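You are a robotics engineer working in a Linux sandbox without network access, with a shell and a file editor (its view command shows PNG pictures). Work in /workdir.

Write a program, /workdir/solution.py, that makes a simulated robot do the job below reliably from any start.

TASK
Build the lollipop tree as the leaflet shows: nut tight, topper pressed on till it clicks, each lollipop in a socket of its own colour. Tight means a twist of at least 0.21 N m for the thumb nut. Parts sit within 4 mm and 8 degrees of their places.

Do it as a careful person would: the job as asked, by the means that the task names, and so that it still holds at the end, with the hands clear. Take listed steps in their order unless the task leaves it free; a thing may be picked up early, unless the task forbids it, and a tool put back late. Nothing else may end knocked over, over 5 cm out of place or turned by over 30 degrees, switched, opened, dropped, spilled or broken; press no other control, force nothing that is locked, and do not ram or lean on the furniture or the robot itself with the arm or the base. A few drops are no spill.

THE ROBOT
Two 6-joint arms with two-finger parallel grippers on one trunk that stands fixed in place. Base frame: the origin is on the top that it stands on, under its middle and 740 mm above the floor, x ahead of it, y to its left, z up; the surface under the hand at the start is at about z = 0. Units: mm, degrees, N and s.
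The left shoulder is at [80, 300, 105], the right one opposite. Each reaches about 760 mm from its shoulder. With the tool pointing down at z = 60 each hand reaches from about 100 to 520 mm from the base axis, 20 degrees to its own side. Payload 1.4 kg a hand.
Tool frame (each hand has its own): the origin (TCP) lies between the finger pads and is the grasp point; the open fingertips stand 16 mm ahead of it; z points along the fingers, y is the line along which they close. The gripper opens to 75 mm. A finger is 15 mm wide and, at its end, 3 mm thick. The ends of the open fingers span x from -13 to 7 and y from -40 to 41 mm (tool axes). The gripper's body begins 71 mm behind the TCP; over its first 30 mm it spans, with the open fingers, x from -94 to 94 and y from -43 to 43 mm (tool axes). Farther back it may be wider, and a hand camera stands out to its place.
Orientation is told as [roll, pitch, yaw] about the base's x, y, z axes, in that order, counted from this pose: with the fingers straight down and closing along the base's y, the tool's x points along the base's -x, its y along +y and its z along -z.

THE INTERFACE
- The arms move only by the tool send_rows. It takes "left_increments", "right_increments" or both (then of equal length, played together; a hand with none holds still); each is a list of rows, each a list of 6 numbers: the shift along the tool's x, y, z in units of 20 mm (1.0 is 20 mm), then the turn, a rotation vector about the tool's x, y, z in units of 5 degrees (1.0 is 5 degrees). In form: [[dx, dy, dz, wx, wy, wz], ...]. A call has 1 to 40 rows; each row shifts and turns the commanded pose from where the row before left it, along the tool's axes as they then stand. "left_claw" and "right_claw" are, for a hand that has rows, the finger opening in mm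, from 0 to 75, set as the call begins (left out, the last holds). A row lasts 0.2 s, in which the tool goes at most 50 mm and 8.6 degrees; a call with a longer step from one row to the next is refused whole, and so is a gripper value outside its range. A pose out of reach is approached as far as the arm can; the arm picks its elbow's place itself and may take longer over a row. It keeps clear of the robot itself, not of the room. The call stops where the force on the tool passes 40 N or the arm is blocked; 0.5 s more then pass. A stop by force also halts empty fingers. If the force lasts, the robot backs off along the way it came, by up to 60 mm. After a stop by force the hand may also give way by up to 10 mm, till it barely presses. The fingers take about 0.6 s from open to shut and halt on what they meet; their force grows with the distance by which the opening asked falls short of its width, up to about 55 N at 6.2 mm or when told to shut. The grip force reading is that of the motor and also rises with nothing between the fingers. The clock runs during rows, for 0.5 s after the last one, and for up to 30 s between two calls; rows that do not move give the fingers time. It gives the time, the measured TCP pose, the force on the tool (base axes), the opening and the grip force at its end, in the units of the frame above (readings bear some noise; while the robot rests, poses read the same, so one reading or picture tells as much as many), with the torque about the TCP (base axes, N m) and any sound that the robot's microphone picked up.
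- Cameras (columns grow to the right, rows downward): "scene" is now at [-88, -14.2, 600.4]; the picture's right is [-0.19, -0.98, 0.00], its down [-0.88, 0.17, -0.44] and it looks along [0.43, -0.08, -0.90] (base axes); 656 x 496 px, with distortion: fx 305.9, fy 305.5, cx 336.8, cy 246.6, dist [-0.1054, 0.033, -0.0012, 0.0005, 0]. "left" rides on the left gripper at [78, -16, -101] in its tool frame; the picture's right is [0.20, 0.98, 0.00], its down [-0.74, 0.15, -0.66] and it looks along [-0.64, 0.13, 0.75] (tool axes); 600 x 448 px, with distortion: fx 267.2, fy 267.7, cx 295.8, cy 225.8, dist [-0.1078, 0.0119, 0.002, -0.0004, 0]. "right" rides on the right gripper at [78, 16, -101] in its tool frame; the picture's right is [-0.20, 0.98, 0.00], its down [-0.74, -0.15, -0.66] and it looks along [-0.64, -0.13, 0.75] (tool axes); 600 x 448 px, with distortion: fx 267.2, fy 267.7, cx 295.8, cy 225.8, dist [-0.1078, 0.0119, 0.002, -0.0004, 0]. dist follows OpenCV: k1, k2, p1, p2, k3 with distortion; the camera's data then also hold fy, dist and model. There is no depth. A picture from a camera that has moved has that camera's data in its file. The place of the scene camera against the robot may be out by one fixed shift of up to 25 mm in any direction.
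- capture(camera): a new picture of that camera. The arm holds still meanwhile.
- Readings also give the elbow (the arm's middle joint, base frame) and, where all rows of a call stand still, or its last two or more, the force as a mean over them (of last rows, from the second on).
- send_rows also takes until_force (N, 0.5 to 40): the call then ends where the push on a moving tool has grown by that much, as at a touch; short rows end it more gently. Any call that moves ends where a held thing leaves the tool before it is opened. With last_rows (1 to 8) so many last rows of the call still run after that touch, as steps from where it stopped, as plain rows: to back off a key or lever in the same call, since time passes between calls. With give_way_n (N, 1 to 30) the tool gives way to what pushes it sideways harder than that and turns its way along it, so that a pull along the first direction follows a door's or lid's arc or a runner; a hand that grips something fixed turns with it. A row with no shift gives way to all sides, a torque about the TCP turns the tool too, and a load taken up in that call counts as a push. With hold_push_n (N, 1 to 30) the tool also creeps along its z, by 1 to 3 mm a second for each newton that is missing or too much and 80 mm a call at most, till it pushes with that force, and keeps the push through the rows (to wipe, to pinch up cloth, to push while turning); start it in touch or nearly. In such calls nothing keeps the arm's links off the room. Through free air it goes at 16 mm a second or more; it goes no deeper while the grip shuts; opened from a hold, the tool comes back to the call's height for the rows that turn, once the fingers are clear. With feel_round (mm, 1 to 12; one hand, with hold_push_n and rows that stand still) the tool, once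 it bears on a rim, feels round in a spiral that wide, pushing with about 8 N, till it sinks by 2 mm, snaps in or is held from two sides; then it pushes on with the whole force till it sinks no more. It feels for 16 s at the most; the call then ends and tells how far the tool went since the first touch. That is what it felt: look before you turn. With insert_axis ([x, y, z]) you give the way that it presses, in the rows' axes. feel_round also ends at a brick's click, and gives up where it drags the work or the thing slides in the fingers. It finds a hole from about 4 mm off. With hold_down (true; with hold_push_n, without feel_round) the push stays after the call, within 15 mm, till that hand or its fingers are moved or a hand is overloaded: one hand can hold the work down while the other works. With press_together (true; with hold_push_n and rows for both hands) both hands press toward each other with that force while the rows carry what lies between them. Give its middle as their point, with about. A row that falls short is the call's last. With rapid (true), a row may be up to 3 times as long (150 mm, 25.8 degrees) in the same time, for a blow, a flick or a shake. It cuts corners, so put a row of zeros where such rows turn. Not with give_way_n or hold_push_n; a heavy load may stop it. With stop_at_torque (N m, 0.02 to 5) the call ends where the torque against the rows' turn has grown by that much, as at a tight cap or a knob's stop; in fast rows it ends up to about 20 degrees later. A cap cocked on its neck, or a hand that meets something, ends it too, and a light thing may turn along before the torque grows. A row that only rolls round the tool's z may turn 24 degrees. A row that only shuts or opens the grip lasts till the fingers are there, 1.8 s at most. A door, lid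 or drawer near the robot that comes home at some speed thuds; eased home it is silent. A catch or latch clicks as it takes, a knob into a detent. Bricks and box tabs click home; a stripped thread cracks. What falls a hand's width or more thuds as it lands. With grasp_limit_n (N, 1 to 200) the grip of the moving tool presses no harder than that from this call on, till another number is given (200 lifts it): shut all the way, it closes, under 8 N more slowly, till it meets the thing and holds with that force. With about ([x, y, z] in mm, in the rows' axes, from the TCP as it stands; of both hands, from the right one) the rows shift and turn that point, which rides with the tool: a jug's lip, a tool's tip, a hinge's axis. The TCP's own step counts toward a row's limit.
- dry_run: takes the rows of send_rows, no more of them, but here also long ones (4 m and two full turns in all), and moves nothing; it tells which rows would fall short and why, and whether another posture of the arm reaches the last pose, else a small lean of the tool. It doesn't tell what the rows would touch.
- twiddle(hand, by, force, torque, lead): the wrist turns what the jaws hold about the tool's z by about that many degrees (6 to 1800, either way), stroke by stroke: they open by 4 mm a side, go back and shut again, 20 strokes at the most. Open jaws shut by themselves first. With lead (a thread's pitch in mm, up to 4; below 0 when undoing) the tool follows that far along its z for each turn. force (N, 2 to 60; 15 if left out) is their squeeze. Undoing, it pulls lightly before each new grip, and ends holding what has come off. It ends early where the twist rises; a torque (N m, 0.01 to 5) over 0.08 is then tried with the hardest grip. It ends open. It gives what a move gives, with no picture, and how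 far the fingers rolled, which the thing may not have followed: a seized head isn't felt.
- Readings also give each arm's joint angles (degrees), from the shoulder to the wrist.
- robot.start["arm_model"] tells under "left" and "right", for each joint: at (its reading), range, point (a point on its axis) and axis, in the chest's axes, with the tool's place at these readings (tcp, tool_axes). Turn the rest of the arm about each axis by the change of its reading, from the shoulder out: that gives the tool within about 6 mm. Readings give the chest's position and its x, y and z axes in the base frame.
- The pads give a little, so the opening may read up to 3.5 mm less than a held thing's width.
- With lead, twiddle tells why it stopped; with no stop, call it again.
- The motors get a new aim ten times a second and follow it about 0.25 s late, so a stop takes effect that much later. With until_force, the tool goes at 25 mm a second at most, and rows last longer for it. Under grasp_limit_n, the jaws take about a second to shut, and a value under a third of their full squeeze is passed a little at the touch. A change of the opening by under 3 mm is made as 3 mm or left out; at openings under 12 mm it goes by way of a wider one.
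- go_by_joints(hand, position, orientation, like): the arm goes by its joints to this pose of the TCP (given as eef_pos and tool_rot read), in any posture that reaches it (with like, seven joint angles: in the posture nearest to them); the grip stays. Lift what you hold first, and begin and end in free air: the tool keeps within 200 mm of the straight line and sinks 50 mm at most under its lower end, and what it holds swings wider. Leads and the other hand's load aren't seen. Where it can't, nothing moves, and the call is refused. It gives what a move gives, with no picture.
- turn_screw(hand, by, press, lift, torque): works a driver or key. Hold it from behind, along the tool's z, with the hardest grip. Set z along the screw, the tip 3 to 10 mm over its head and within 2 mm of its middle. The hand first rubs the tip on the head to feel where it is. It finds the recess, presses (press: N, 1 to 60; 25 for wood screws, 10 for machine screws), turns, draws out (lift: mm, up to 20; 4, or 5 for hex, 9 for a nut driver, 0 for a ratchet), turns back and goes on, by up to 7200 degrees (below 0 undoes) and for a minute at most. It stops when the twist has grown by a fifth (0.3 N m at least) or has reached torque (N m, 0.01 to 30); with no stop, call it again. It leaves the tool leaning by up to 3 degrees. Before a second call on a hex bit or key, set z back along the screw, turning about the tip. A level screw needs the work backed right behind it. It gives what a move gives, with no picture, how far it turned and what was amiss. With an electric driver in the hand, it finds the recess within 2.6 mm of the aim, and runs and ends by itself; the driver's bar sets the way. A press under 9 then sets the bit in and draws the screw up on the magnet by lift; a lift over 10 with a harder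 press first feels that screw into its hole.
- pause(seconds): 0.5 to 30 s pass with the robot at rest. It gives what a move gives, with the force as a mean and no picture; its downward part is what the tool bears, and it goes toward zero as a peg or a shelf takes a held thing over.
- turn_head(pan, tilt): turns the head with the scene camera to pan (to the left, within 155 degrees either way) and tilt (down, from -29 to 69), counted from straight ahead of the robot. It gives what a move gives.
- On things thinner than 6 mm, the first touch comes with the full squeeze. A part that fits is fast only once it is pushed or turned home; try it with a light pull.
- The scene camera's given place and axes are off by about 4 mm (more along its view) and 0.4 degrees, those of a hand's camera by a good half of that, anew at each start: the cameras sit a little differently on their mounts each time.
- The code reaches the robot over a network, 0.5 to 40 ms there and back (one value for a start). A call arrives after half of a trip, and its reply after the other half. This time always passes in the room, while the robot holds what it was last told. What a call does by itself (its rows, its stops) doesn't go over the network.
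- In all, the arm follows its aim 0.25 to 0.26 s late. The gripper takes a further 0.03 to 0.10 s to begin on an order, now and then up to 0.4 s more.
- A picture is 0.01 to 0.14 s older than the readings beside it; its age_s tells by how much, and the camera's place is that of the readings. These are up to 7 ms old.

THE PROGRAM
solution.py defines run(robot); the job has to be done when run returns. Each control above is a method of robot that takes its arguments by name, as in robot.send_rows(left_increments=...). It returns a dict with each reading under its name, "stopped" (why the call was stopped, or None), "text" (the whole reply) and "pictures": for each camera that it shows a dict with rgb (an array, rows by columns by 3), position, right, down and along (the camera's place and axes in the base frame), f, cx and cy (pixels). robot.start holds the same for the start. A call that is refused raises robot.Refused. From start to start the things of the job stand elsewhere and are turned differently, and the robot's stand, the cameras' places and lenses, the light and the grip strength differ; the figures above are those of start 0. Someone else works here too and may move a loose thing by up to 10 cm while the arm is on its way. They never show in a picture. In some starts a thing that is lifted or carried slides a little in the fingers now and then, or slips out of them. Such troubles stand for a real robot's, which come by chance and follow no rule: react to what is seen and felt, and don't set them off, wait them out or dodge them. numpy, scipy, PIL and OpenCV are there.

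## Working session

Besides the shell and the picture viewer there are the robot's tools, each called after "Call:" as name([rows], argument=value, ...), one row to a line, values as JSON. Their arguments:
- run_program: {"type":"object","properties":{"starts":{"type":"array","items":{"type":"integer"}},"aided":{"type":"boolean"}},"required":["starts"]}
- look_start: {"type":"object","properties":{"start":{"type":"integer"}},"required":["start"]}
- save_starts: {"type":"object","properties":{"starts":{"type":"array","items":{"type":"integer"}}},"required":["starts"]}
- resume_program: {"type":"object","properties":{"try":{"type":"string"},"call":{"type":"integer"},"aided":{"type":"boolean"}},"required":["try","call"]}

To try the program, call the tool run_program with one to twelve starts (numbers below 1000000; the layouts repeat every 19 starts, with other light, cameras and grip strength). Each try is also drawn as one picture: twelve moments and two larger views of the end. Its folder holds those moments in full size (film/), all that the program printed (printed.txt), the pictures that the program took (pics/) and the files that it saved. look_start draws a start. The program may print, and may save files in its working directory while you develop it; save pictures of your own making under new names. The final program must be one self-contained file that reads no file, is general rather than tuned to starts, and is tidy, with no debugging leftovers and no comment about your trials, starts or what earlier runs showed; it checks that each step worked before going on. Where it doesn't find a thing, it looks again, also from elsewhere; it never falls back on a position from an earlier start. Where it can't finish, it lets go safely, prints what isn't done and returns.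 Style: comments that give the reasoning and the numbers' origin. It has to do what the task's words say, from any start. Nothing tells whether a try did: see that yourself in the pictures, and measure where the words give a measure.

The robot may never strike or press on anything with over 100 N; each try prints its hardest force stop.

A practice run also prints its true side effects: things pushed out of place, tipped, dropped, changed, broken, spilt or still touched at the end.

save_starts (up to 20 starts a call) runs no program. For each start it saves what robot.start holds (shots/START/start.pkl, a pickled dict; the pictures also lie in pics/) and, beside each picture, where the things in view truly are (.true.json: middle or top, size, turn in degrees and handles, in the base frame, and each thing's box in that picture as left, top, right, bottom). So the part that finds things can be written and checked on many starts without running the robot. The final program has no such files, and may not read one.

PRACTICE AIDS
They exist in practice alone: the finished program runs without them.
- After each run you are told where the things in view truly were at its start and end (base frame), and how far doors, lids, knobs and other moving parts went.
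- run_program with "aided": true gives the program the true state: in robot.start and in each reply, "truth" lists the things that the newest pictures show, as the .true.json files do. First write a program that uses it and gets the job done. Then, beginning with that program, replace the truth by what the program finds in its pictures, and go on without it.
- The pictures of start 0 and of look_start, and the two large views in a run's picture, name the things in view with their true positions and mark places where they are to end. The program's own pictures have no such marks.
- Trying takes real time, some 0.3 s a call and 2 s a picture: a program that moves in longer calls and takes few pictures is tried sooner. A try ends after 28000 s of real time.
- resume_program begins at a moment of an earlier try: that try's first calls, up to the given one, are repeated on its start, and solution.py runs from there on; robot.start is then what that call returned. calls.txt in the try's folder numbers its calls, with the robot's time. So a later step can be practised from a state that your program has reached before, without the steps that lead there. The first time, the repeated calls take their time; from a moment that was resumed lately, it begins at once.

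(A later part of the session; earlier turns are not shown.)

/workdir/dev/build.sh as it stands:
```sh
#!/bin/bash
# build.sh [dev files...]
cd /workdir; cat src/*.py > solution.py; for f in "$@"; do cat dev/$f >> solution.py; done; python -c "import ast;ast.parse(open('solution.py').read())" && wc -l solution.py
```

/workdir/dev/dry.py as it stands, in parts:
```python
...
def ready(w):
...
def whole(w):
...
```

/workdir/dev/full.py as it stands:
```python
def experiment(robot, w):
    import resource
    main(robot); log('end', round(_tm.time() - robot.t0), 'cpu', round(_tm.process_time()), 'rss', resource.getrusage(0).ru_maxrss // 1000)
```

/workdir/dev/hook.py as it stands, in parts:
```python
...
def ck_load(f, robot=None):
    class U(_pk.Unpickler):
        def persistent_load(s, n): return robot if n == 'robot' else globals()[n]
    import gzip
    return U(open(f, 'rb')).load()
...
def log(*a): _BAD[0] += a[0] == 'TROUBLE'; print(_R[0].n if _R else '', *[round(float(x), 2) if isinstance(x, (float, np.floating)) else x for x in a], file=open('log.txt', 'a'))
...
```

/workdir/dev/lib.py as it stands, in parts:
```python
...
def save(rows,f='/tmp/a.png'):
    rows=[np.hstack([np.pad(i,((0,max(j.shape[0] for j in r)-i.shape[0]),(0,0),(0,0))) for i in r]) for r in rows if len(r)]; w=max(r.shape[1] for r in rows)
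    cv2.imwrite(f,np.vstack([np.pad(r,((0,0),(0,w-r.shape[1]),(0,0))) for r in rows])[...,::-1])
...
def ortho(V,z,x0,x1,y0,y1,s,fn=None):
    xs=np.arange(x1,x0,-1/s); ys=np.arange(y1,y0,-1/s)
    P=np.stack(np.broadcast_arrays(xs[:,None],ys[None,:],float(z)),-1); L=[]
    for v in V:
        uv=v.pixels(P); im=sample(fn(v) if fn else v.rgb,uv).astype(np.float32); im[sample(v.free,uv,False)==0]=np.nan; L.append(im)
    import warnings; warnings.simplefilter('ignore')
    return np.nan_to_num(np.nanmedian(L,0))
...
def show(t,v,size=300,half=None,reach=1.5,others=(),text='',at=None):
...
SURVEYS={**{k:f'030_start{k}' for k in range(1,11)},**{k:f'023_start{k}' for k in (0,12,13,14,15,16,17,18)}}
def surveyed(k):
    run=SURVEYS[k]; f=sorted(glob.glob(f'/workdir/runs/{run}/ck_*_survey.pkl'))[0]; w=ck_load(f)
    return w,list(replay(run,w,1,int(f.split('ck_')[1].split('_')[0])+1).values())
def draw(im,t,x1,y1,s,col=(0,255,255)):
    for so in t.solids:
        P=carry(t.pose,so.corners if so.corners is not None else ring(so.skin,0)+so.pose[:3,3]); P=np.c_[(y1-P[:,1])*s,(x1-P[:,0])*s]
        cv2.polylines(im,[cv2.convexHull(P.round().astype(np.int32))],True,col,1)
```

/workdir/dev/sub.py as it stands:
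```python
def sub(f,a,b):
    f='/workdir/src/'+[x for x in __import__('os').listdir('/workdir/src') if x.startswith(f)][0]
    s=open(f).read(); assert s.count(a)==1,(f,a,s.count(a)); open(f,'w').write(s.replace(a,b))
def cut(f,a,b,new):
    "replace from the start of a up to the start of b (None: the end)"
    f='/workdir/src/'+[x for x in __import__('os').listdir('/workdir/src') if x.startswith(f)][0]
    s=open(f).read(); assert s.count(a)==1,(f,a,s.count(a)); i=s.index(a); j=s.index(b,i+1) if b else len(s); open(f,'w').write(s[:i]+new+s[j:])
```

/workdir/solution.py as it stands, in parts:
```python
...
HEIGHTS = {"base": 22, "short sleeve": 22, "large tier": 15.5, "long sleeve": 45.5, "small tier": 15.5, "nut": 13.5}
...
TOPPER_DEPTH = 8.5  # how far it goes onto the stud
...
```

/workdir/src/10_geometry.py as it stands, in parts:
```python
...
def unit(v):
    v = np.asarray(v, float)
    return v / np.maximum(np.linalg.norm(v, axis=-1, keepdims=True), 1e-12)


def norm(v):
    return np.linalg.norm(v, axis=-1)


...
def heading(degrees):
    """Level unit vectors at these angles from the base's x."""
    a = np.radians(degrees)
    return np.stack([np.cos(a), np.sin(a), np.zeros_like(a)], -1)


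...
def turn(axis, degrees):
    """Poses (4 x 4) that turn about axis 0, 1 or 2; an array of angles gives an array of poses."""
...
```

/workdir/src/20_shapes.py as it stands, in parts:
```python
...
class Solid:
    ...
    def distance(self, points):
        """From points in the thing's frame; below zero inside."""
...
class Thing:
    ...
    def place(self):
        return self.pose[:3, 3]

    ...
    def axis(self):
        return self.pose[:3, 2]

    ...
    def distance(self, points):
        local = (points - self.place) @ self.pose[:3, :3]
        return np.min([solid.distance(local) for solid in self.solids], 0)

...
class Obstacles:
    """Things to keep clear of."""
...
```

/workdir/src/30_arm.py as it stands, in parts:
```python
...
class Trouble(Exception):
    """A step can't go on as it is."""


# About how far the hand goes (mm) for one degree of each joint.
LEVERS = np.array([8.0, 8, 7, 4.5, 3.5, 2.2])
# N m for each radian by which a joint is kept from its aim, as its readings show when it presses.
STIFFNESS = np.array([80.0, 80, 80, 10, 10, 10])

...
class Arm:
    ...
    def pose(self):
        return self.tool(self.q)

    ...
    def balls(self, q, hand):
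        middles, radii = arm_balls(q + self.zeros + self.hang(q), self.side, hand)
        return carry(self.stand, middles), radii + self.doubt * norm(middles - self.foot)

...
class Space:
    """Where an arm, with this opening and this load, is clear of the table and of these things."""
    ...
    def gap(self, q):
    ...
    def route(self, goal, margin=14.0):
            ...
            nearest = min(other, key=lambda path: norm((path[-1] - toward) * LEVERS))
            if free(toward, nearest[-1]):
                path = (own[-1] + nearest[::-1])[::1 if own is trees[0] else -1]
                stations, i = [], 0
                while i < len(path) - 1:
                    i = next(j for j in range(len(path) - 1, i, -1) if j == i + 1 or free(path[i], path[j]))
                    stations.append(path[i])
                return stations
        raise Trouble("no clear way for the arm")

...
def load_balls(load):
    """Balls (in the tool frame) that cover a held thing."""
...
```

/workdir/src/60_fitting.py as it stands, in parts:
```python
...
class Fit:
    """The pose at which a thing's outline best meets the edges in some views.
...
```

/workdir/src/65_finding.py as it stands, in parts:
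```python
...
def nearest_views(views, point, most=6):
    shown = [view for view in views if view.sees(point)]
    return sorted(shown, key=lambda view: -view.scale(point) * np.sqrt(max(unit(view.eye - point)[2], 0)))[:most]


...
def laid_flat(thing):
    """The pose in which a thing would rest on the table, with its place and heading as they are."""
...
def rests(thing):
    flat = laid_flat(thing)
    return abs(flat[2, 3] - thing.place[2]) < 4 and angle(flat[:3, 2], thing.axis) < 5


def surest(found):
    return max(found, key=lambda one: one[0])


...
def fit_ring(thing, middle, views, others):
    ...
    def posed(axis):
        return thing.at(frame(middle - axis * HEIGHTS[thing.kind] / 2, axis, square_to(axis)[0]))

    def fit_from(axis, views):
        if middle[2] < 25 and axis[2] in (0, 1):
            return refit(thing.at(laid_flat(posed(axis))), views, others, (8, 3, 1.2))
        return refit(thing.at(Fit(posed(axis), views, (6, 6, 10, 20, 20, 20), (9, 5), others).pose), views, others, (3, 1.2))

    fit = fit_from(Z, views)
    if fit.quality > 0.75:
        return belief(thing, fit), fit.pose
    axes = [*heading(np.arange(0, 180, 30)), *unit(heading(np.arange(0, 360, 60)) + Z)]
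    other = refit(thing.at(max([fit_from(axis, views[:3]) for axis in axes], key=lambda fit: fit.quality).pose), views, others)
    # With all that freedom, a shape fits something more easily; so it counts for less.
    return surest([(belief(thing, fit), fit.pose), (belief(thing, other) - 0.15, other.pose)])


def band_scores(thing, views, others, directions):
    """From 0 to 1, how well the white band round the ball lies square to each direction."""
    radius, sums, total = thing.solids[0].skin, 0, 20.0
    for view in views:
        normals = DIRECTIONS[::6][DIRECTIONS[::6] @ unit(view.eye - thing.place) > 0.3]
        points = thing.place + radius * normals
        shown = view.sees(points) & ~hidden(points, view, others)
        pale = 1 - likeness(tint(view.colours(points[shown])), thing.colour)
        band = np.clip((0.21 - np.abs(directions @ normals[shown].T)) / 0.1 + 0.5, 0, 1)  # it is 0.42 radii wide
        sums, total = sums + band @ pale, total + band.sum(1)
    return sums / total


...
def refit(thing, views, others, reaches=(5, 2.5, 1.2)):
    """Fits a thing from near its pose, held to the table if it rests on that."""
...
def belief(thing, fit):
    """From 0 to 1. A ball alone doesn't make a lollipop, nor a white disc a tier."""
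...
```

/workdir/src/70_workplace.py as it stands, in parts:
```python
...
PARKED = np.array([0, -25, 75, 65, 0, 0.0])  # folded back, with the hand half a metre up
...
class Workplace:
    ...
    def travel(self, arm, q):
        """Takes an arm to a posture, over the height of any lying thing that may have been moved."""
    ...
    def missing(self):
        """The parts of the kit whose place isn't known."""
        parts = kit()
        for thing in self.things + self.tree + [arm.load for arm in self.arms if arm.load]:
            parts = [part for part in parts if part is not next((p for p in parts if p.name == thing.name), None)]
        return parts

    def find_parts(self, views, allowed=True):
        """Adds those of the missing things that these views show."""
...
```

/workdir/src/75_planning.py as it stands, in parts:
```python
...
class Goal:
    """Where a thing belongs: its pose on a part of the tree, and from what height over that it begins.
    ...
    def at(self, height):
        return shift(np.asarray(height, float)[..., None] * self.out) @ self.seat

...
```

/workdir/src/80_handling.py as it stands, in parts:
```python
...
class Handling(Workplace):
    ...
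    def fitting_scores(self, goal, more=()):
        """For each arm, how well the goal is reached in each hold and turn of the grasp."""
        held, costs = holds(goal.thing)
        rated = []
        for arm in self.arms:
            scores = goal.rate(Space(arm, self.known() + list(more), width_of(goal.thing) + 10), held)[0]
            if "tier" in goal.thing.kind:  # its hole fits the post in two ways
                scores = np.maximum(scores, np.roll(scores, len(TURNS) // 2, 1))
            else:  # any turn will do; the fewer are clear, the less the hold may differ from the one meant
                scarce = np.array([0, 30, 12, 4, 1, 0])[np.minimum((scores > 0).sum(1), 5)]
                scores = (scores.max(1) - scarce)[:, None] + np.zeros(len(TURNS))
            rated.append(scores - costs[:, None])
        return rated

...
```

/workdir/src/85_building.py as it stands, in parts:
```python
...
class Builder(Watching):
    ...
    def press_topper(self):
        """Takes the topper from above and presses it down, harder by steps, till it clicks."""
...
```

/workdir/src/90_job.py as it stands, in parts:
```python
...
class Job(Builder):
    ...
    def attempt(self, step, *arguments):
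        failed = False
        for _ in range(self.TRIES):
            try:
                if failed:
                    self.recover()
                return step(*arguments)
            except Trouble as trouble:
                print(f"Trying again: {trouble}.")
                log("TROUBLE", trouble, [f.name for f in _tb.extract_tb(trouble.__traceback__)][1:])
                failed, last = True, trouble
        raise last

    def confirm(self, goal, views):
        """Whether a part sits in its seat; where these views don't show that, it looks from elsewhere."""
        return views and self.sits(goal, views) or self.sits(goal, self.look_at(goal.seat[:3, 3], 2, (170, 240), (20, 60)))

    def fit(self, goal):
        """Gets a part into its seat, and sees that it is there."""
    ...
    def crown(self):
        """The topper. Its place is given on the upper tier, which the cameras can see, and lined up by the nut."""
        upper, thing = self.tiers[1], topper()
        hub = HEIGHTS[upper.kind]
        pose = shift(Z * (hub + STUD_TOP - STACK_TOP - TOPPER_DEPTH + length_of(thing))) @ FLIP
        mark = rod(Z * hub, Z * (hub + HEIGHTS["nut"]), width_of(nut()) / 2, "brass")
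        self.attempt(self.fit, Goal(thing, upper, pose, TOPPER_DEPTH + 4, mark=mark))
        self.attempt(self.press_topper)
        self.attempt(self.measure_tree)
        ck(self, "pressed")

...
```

```bash
cd /workdir; cat > /tmp/t11.py <<'E'
__name__='x'; exec(open('/workdir/dev/dry.py').read())
k=2; w=ck_load(sorted(glob.glob(f'/workdir/runs/{SURVEYS[k]}/ck_*_survey.pkl'))[0]); R=ready(w); w.tree[0].pose=w.tree[0].pose@turn(2,37*k)
old=Space.route
def route(s,goal,margin=14.0):
    try: return old(s,goal,margin)
    except Trouble:
        print('no way',s.arm.name,s.arm.q,goal,s.gap(np.array([s.arm.q,goal])),[ (a.q,a.pose[:3,3]) for a in w.arms],w.tree[0].place)
        m,r=s.arm.balls(s.arm.q[None],s.hand)
        print([(t.name,round(float((t.distance(m[0])-r[0]).min()))) for t,_,_ in s.obstacles.things if (t.distance(m[0])-r[0]).min()<30]); raise
Space.route=route
whole(w)
E
python /tmp/t11.py
```

```text
   room [('topper', 0, True, [426.0, 120.0, 20.0])] [array([205., -91.,  20.])] [] 3
no way left [-130.09  -52.44  140.59   61.16  -70.57  -83.83] [  0. -25.  75.  65.   0.   0.] [ 6.73 25.  ] [(array([-130.09,  -52.44,  140.59,   61.16,  -70.57,  -83.83]), array([ 76.9 , 105.97, 171.  ])), (array([ 70.76,   1.52, 115.16,  -0.87,  -6.71, -21.59]), array([207.41, 141.38, 158.01]))] [304.86 124.03   0.01]
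[('trunk', 15), ('arm', 7)]
   yellow lollipop FAIL no clear way for the arm['fetch', 'p', 'pick', 'reach', 'park', 'travel', 'go', 'route', 'route'] []  5
```

```bash
cd /workdir; cat > /tmp/e4.py <<'E'
exec(open('/workdir/dev/sub.py').read())
sub('30','''    """A step can't go on as it is."""

''','''    """A step can't go on as it is."""


class NoWay(Trouble):
    """An arm is shut in, or its goal is."""

''')
sub('30','raise Trouble("no clear way for the arm")','raise NoWay("no clear way for the arm")')
sub('70','''        for arm in self.arms:
            if arm is not but and np.abs(arm.q - PARKED).max() > 5:
                self.travel(arm, PARKED)
''','''        """Folds the arms back. One that shuts the other in goes first."""
        for arm, other in self.arms, self.arms[::-1]:
            if arm is not but and np.abs(arm.q - PARKED).max() > 5:
                try:
                    self.travel(arm, PARKED)
                except NoWay:
                    self.travel(other, PARKED)
                    self.travel(arm, PARKED)
''')
E
python /tmp/e4.py; python /tmp/t11.py; cat > /tmp/t12.py <<'E'
exec(open('/workdir/dev/lib.py').read())
for k in map(int,sys.argv[1:]):
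    w,V=surveyed(k); old=list(w.things); w.things=[t for t in old if t.kind=='leaflet']; t0=time.time(); w.find_parts(V)
    bad=[(t.name,t.place.round().tolist(),round(min([norm(t.place-u.place) for u in old if u.name==t.name]+[999]))) for t in w.things if min([norm(t.place-u.place) for u in old if u.name==t.name]+[999])>3]
    print(k,round(time.time()-t0),len(w.things),[t.name for t in w.missing()],bad,flush=True)
E
(timeout 500 python /tmp/t12.py 0 1 2 3 4 5 6 7 8 > /tmp/d0.txt 2>&1 & timeout 500 python /tmp/t12.py 9 10 12 13 14 15 16 17 18 > /tmp/d1.txt 2>&1; wait); cat /tmp/d0.txt /tmp/d1.txt
```

```text
   room [('topper', 0, True, [426.0, 120.0, 20.0])] [array([205., -91.,  20.])] [] 3
no way left [-130.09  -52.44  140.59   61.16  -70.57  -83.83] [  0. -25.  75.  65.   0.   0.] [ 6.73 25.  ] [(array([-130.09,  -52.44,  140.59,   61.16,  -70.57,  -83.83]), array([ 76.9 , 105.97, 171.  ])), (array([ 70.76,   1.52, 115.16,  -0.87,  -6.71, -21.59]), array([207.41, 141.38, 158.01]))] [304.86 124.03   0.01]
[('trunk', 15), ('arm', 7)]
no way left [  0. -25.  75.  65.   0.   0.] [-114.03  -33.7   119.57   75.36  -48.38  -13.93] [25. 25.] [(array([  0., -25.,  75.,  65.,   0.,   0.]), array([309.61, 297.56, 398.68])), (array([ 67.48,  -6.29, 108.67,  13.5 ,   0.26, -15.63]), array([234.39,  97.98, 218.98]))] [304.86 124.03   0.01]
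[]
0 24 23 [] []
1 20 23 [] [('144 mm rack', [320.0, 200.0, -0.0], 721), ('192 mm rack', [310.0, -520.0, -0.0], 721)]
2 27 23 [] []
3 20 23 [] []
4 22 23 [] [('144 mm rack', [317.0, 202.0, 0.0], 722), ('192 mm rack', [318.0, -520.0, -0.0], 721)]
5 21 23 [] [('144 mm rack', [316.0, 205.0, 0.0], 722), ('192 mm rack', [319.0, -515.0, -0.0], 720)]
6 28 23 [] []
7 29 23 [] []
8 23 23 [] []
9 32 23 [] [('orange lollipop', [307.0, -150.0, 13.0], 5)]
10 22 23 [] []
12 17 23 [] [('144 mm rack', [318.0, 211.0, 0.0], 721), ('192 mm rack', [335.0, -509.0, 0.0], 720)]
13 20 22 ['long sleeve'] []
14 19 23 [] []
15 27 23 [] []
16 27 23 [] []
17 22 22 ['long sleeve'] [('topper', [77.0, -98.0, 20.0], 999), ('short sleeve', [448.0, 454.0, 22.0], 203), ('green lollipop', [70.0, 448.0, 13.0], 11)]
18 26 23 [] []
```

```bash
cd /workdir; cat > /tmp/t13.py <<'E'
exec(open('/workdir/dev/lib.py').read())
rows=[]
fr=fit_ring
def fit_ring(thing,middle,views,others):
    r=fr(thing,middle,views,others)
    if 'sleeve' in thing.kind and r[0]>0.3: print('   ',thing.kind,middle,round(r[0],2),r[1][:3,3],r[1][:3,2])
    return r
for k in (13,17):
    w,V=surveyed(k); old=list(w.things); print(k,[(t.name,t.place) for t in old if 'sleeve' in t.name])
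    w.things=[t for t in old if t.kind=='leaflet']; w.find_parts(V)
    t=[t for t in old if t.name=='long sleeve'][0]
    rows.append([show(t,v,200,40,text=k) for v in nearest_views(V,t.place+13*Z)])
w,V=surveyed(1); im=ortho(V,25,150,500,-650,350,1.0).astype(np.uint8).copy()
for t in w.things: 
    if t.kind=='rack': draw(im,t,500,350,1.0); print(t.name,t.place)
save(rows+[[im]])
E
python /tmp/t13.py
```

```text
13 [('short sleeve', array([471.06, 400.66,  -0.02])), ('long sleeve', array([455.63,  51.93,  -0.06]))]
    short sleeve [472. 400.  13.] 0.8 [471.17 400.62  -0.29] [-0. -0.  1.]
    short sleeve [460.  52.  38.] 0.6 [456.57  50.96  22.84] [-0.05  0.05  1.  ]
    long sleeve [460.  52.  38.] 0.42 [456.57  49.61   4.47] [-0.03  0.07  1.  ]
17 [('long sleeve', array([447.58, 453.61,  -0.06])), ('short sleeve', array([435.9 , 252.12,  -0.14]))]
    short sleeve [436. 252.  13.] 0.72 [436.15 252.09  -0.6 ] [ 0. -0.  1.]
    long sleeve [436. 252.  13.] 0.45 [436.37 252.03  -0.33] [-0. -0.  1.]
    short sleeve [448. 452.  38.] 0.82 [448.41 453.73  21.8 ] [-0.03 -0.    1.  ]
    short sleeve [  88. -100.   13.] 0.65 [ 86.07 -99.75   5.66] [-0.6   0.09  0.8 ]
192 mm rack [344.69 199.89  -0.25]
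144 mm rack [ 334.43 -520.61   -0.06]
```

View /tmp/a.png

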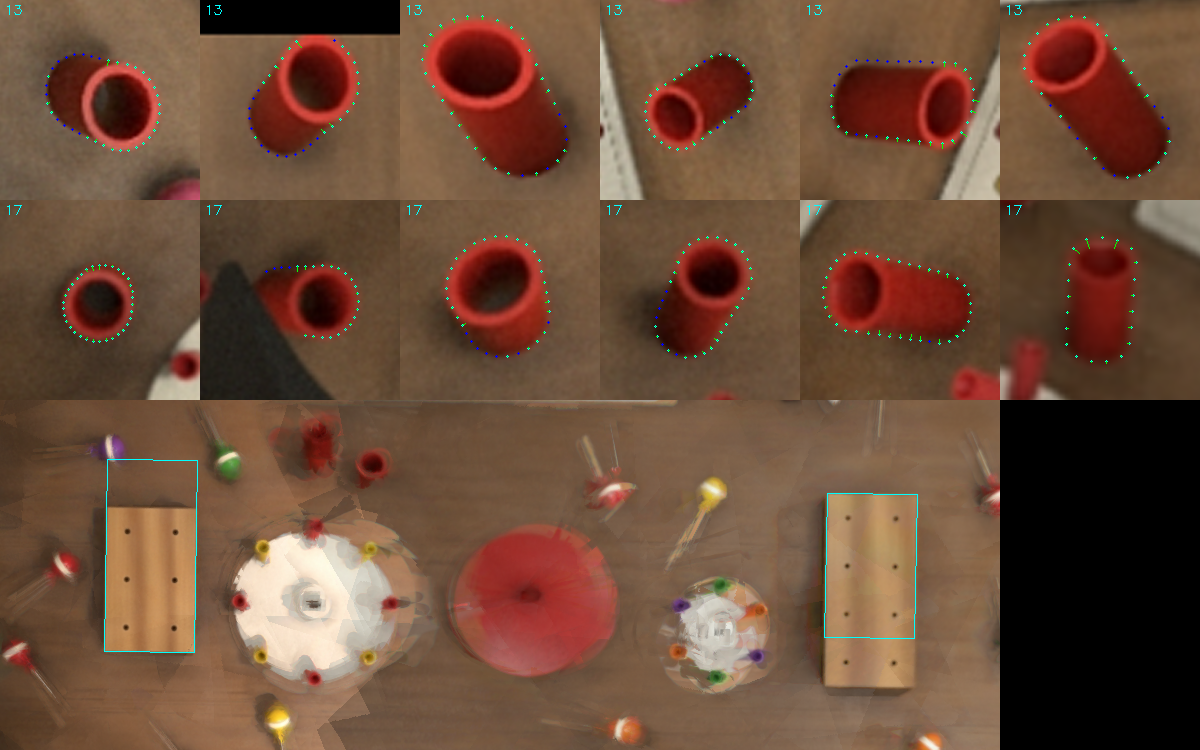

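```bash
cd /workdir; cat > /tmp/e5.py <<'E'
exec(open('/workdir/dev/sub.py').read())
cut('65','''    def fit_from(axis, views):''','def band_scores','''    def fit_from(axis, views):
        if middle[2] < max(25, HEIGHTS[thing.kind]) and axis[2] in (0, 1):
            return refit(thing.at(laid_flat(posed(axis))), views, others, (8, 3, 1.2))
        return refit(thing.at(Fit(posed(axis), views, (6, 6, 10, 20, 20, 20), (9, 5), others).pose), views, others, (3, 1.2))

    def judged(fit):
        """Part of a red thing may pass for a sleeve; but that one would hang in the air."""
        balls = load_balls(thing.at(fit.pose))
        borne = rests(thing.at(fit.pose)) or Obstacles(others).gap(balls[None, :, :3], balls[:, 3])[0] < 4
        return belief(thing, fit) - 0.4 * (not borne), fit.pose

    upright = judged(fit_from(Z, views))
    if upright[0] > 0.7:
        return upright
    axes = [*heading(np.arange(0, 180, 30)), *unit(heading(np.arange(0, 360, 60)) + Z)]
    best = max([fit_from(axis, views[:3]) for axis in axes], key=lambda fit: fit.quality)
    sure, pose = judged(refit(thing.at(best.pose), views, others))
    return surest([upright, (sure - 0.15, pose)])  # with all that freedom, a shape fits something more easily


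''')
E
python /tmp/e5.py; (timeout 500 python /tmp/t12.py 0 1 2 3 4 5 6 7 8 > /tmp/d0.txt 2>&1 & timeout 500 python /tmp/t12.py 9 10 12 13 14 15 16 17 18 > /tmp/d1.txt 2>&1; wait); cat /tmp/d0.txt /tmp/d1.txt | cut -c1-150; ls /tmp/t*.py; grep -l drop10 /tmp/*.py
```

```text
0 21 23 [] []
1 20 23 [] [('144 mm rack', [320.0, 200.0, -0.0], 721), ('192 mm rack', [310.0, -520.0, -0.0], 721)]
2 25 23 [] []
3 21 23 [] []
4 20 23 [] [('144 mm rack', [317.0, 202.0, 0.0], 722), ('192 mm rack', [318.0, -520.0, -0.0], 721)]
5 22 23 [] [('144 mm rack', [316.0, 205.0, 0.0], 722), ('192 mm rack', [319.0, -515.0, -0.0], 720)]
6 25 23 [] []
7 29 23 [] []
8 24 23 [] []
9 30 23 [] [('orange lollipop', [307.0, -150.0, 13.0], 5)]
10 22 23 [] []
12 15 23 [] [('144 mm rack', [318.0, 211.0, 0.0], 721), ('192 mm rack', [335.0, -509.0, 0.0], 720)]
13 22 23 [] []
14 16 23 [] []
15 27 23 [] []
16 24 23 [] []
17 24 23 [] [('topper', [77.0, -98.0, 20.0], 999), ('green lollipop', [70.0, 448.0, 13.0], 11)]
18 26 23 [] []
/tmp/t.py
/tmp/t1.py
/tmp/t10.py
/tmp/t11.py
/tmp/t12.py
/tmp/t13.py
/tmp/t2.py
/tmp/t3.py
/tmp/t4.py
/tmp/t5.py
/tmp/t5r.py
/tmp/t6.py
/tmp/t7.py
/tmp/t8.py
/tmp/t9.py
```

```bash
cd /workdir; cat > /tmp/e6.py <<'E'
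exec(open('/workdir/dev/sub.py').read())
sub('90','''        self.attempt(self.fit, Goal(thing, upper, pose, TOPPER_DEPTH + 4, mark=mark))
        self.attempt(self.press_topper)
        self.attempt(self.measure_tree)
''','''        goal = Goal(thing, upper, pose, TOPPER_DEPTH + 4, mark=mark)

        def set_and_press():
            if self.tree[-1].kind == "topper" and self.confirm(goal, []) is False:  # a failed press took it off
                self.tree.pop()
            if self.tree[-1].kind != "topper":
                self.fit(goal)
            self.press_topper()

        self.attempt(set_and_press)
        self.attempt(self.measure_tree)
''')
sub('90','''            except Trouble as trouble:
                print(f"Trying again: {trouble}.")
                log("TROUBLE", trouble, [f.name for f in _tb.extract_tb(trouble.__traceback__)][1:])
                failed, last = True, trouble
        raise last
''','''            except (Trouble, ValueError) as trouble:  # the second is a fit that had nothing to go by
                print(f"Trying again: {trouble}.")
                log("TROUBLE", trouble, [(f.name, f.lineno) for f in _tb.extract_tb(trouble.__traceback__)][1:])
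                failed, reason = True, str(trouble)
        raise Trouble(reason)
''')
E
python /tmp/e6.py; rm -f dev/resume.txt; dev/build.sh hook.py full.py
```

```text
2683 solution.py
```

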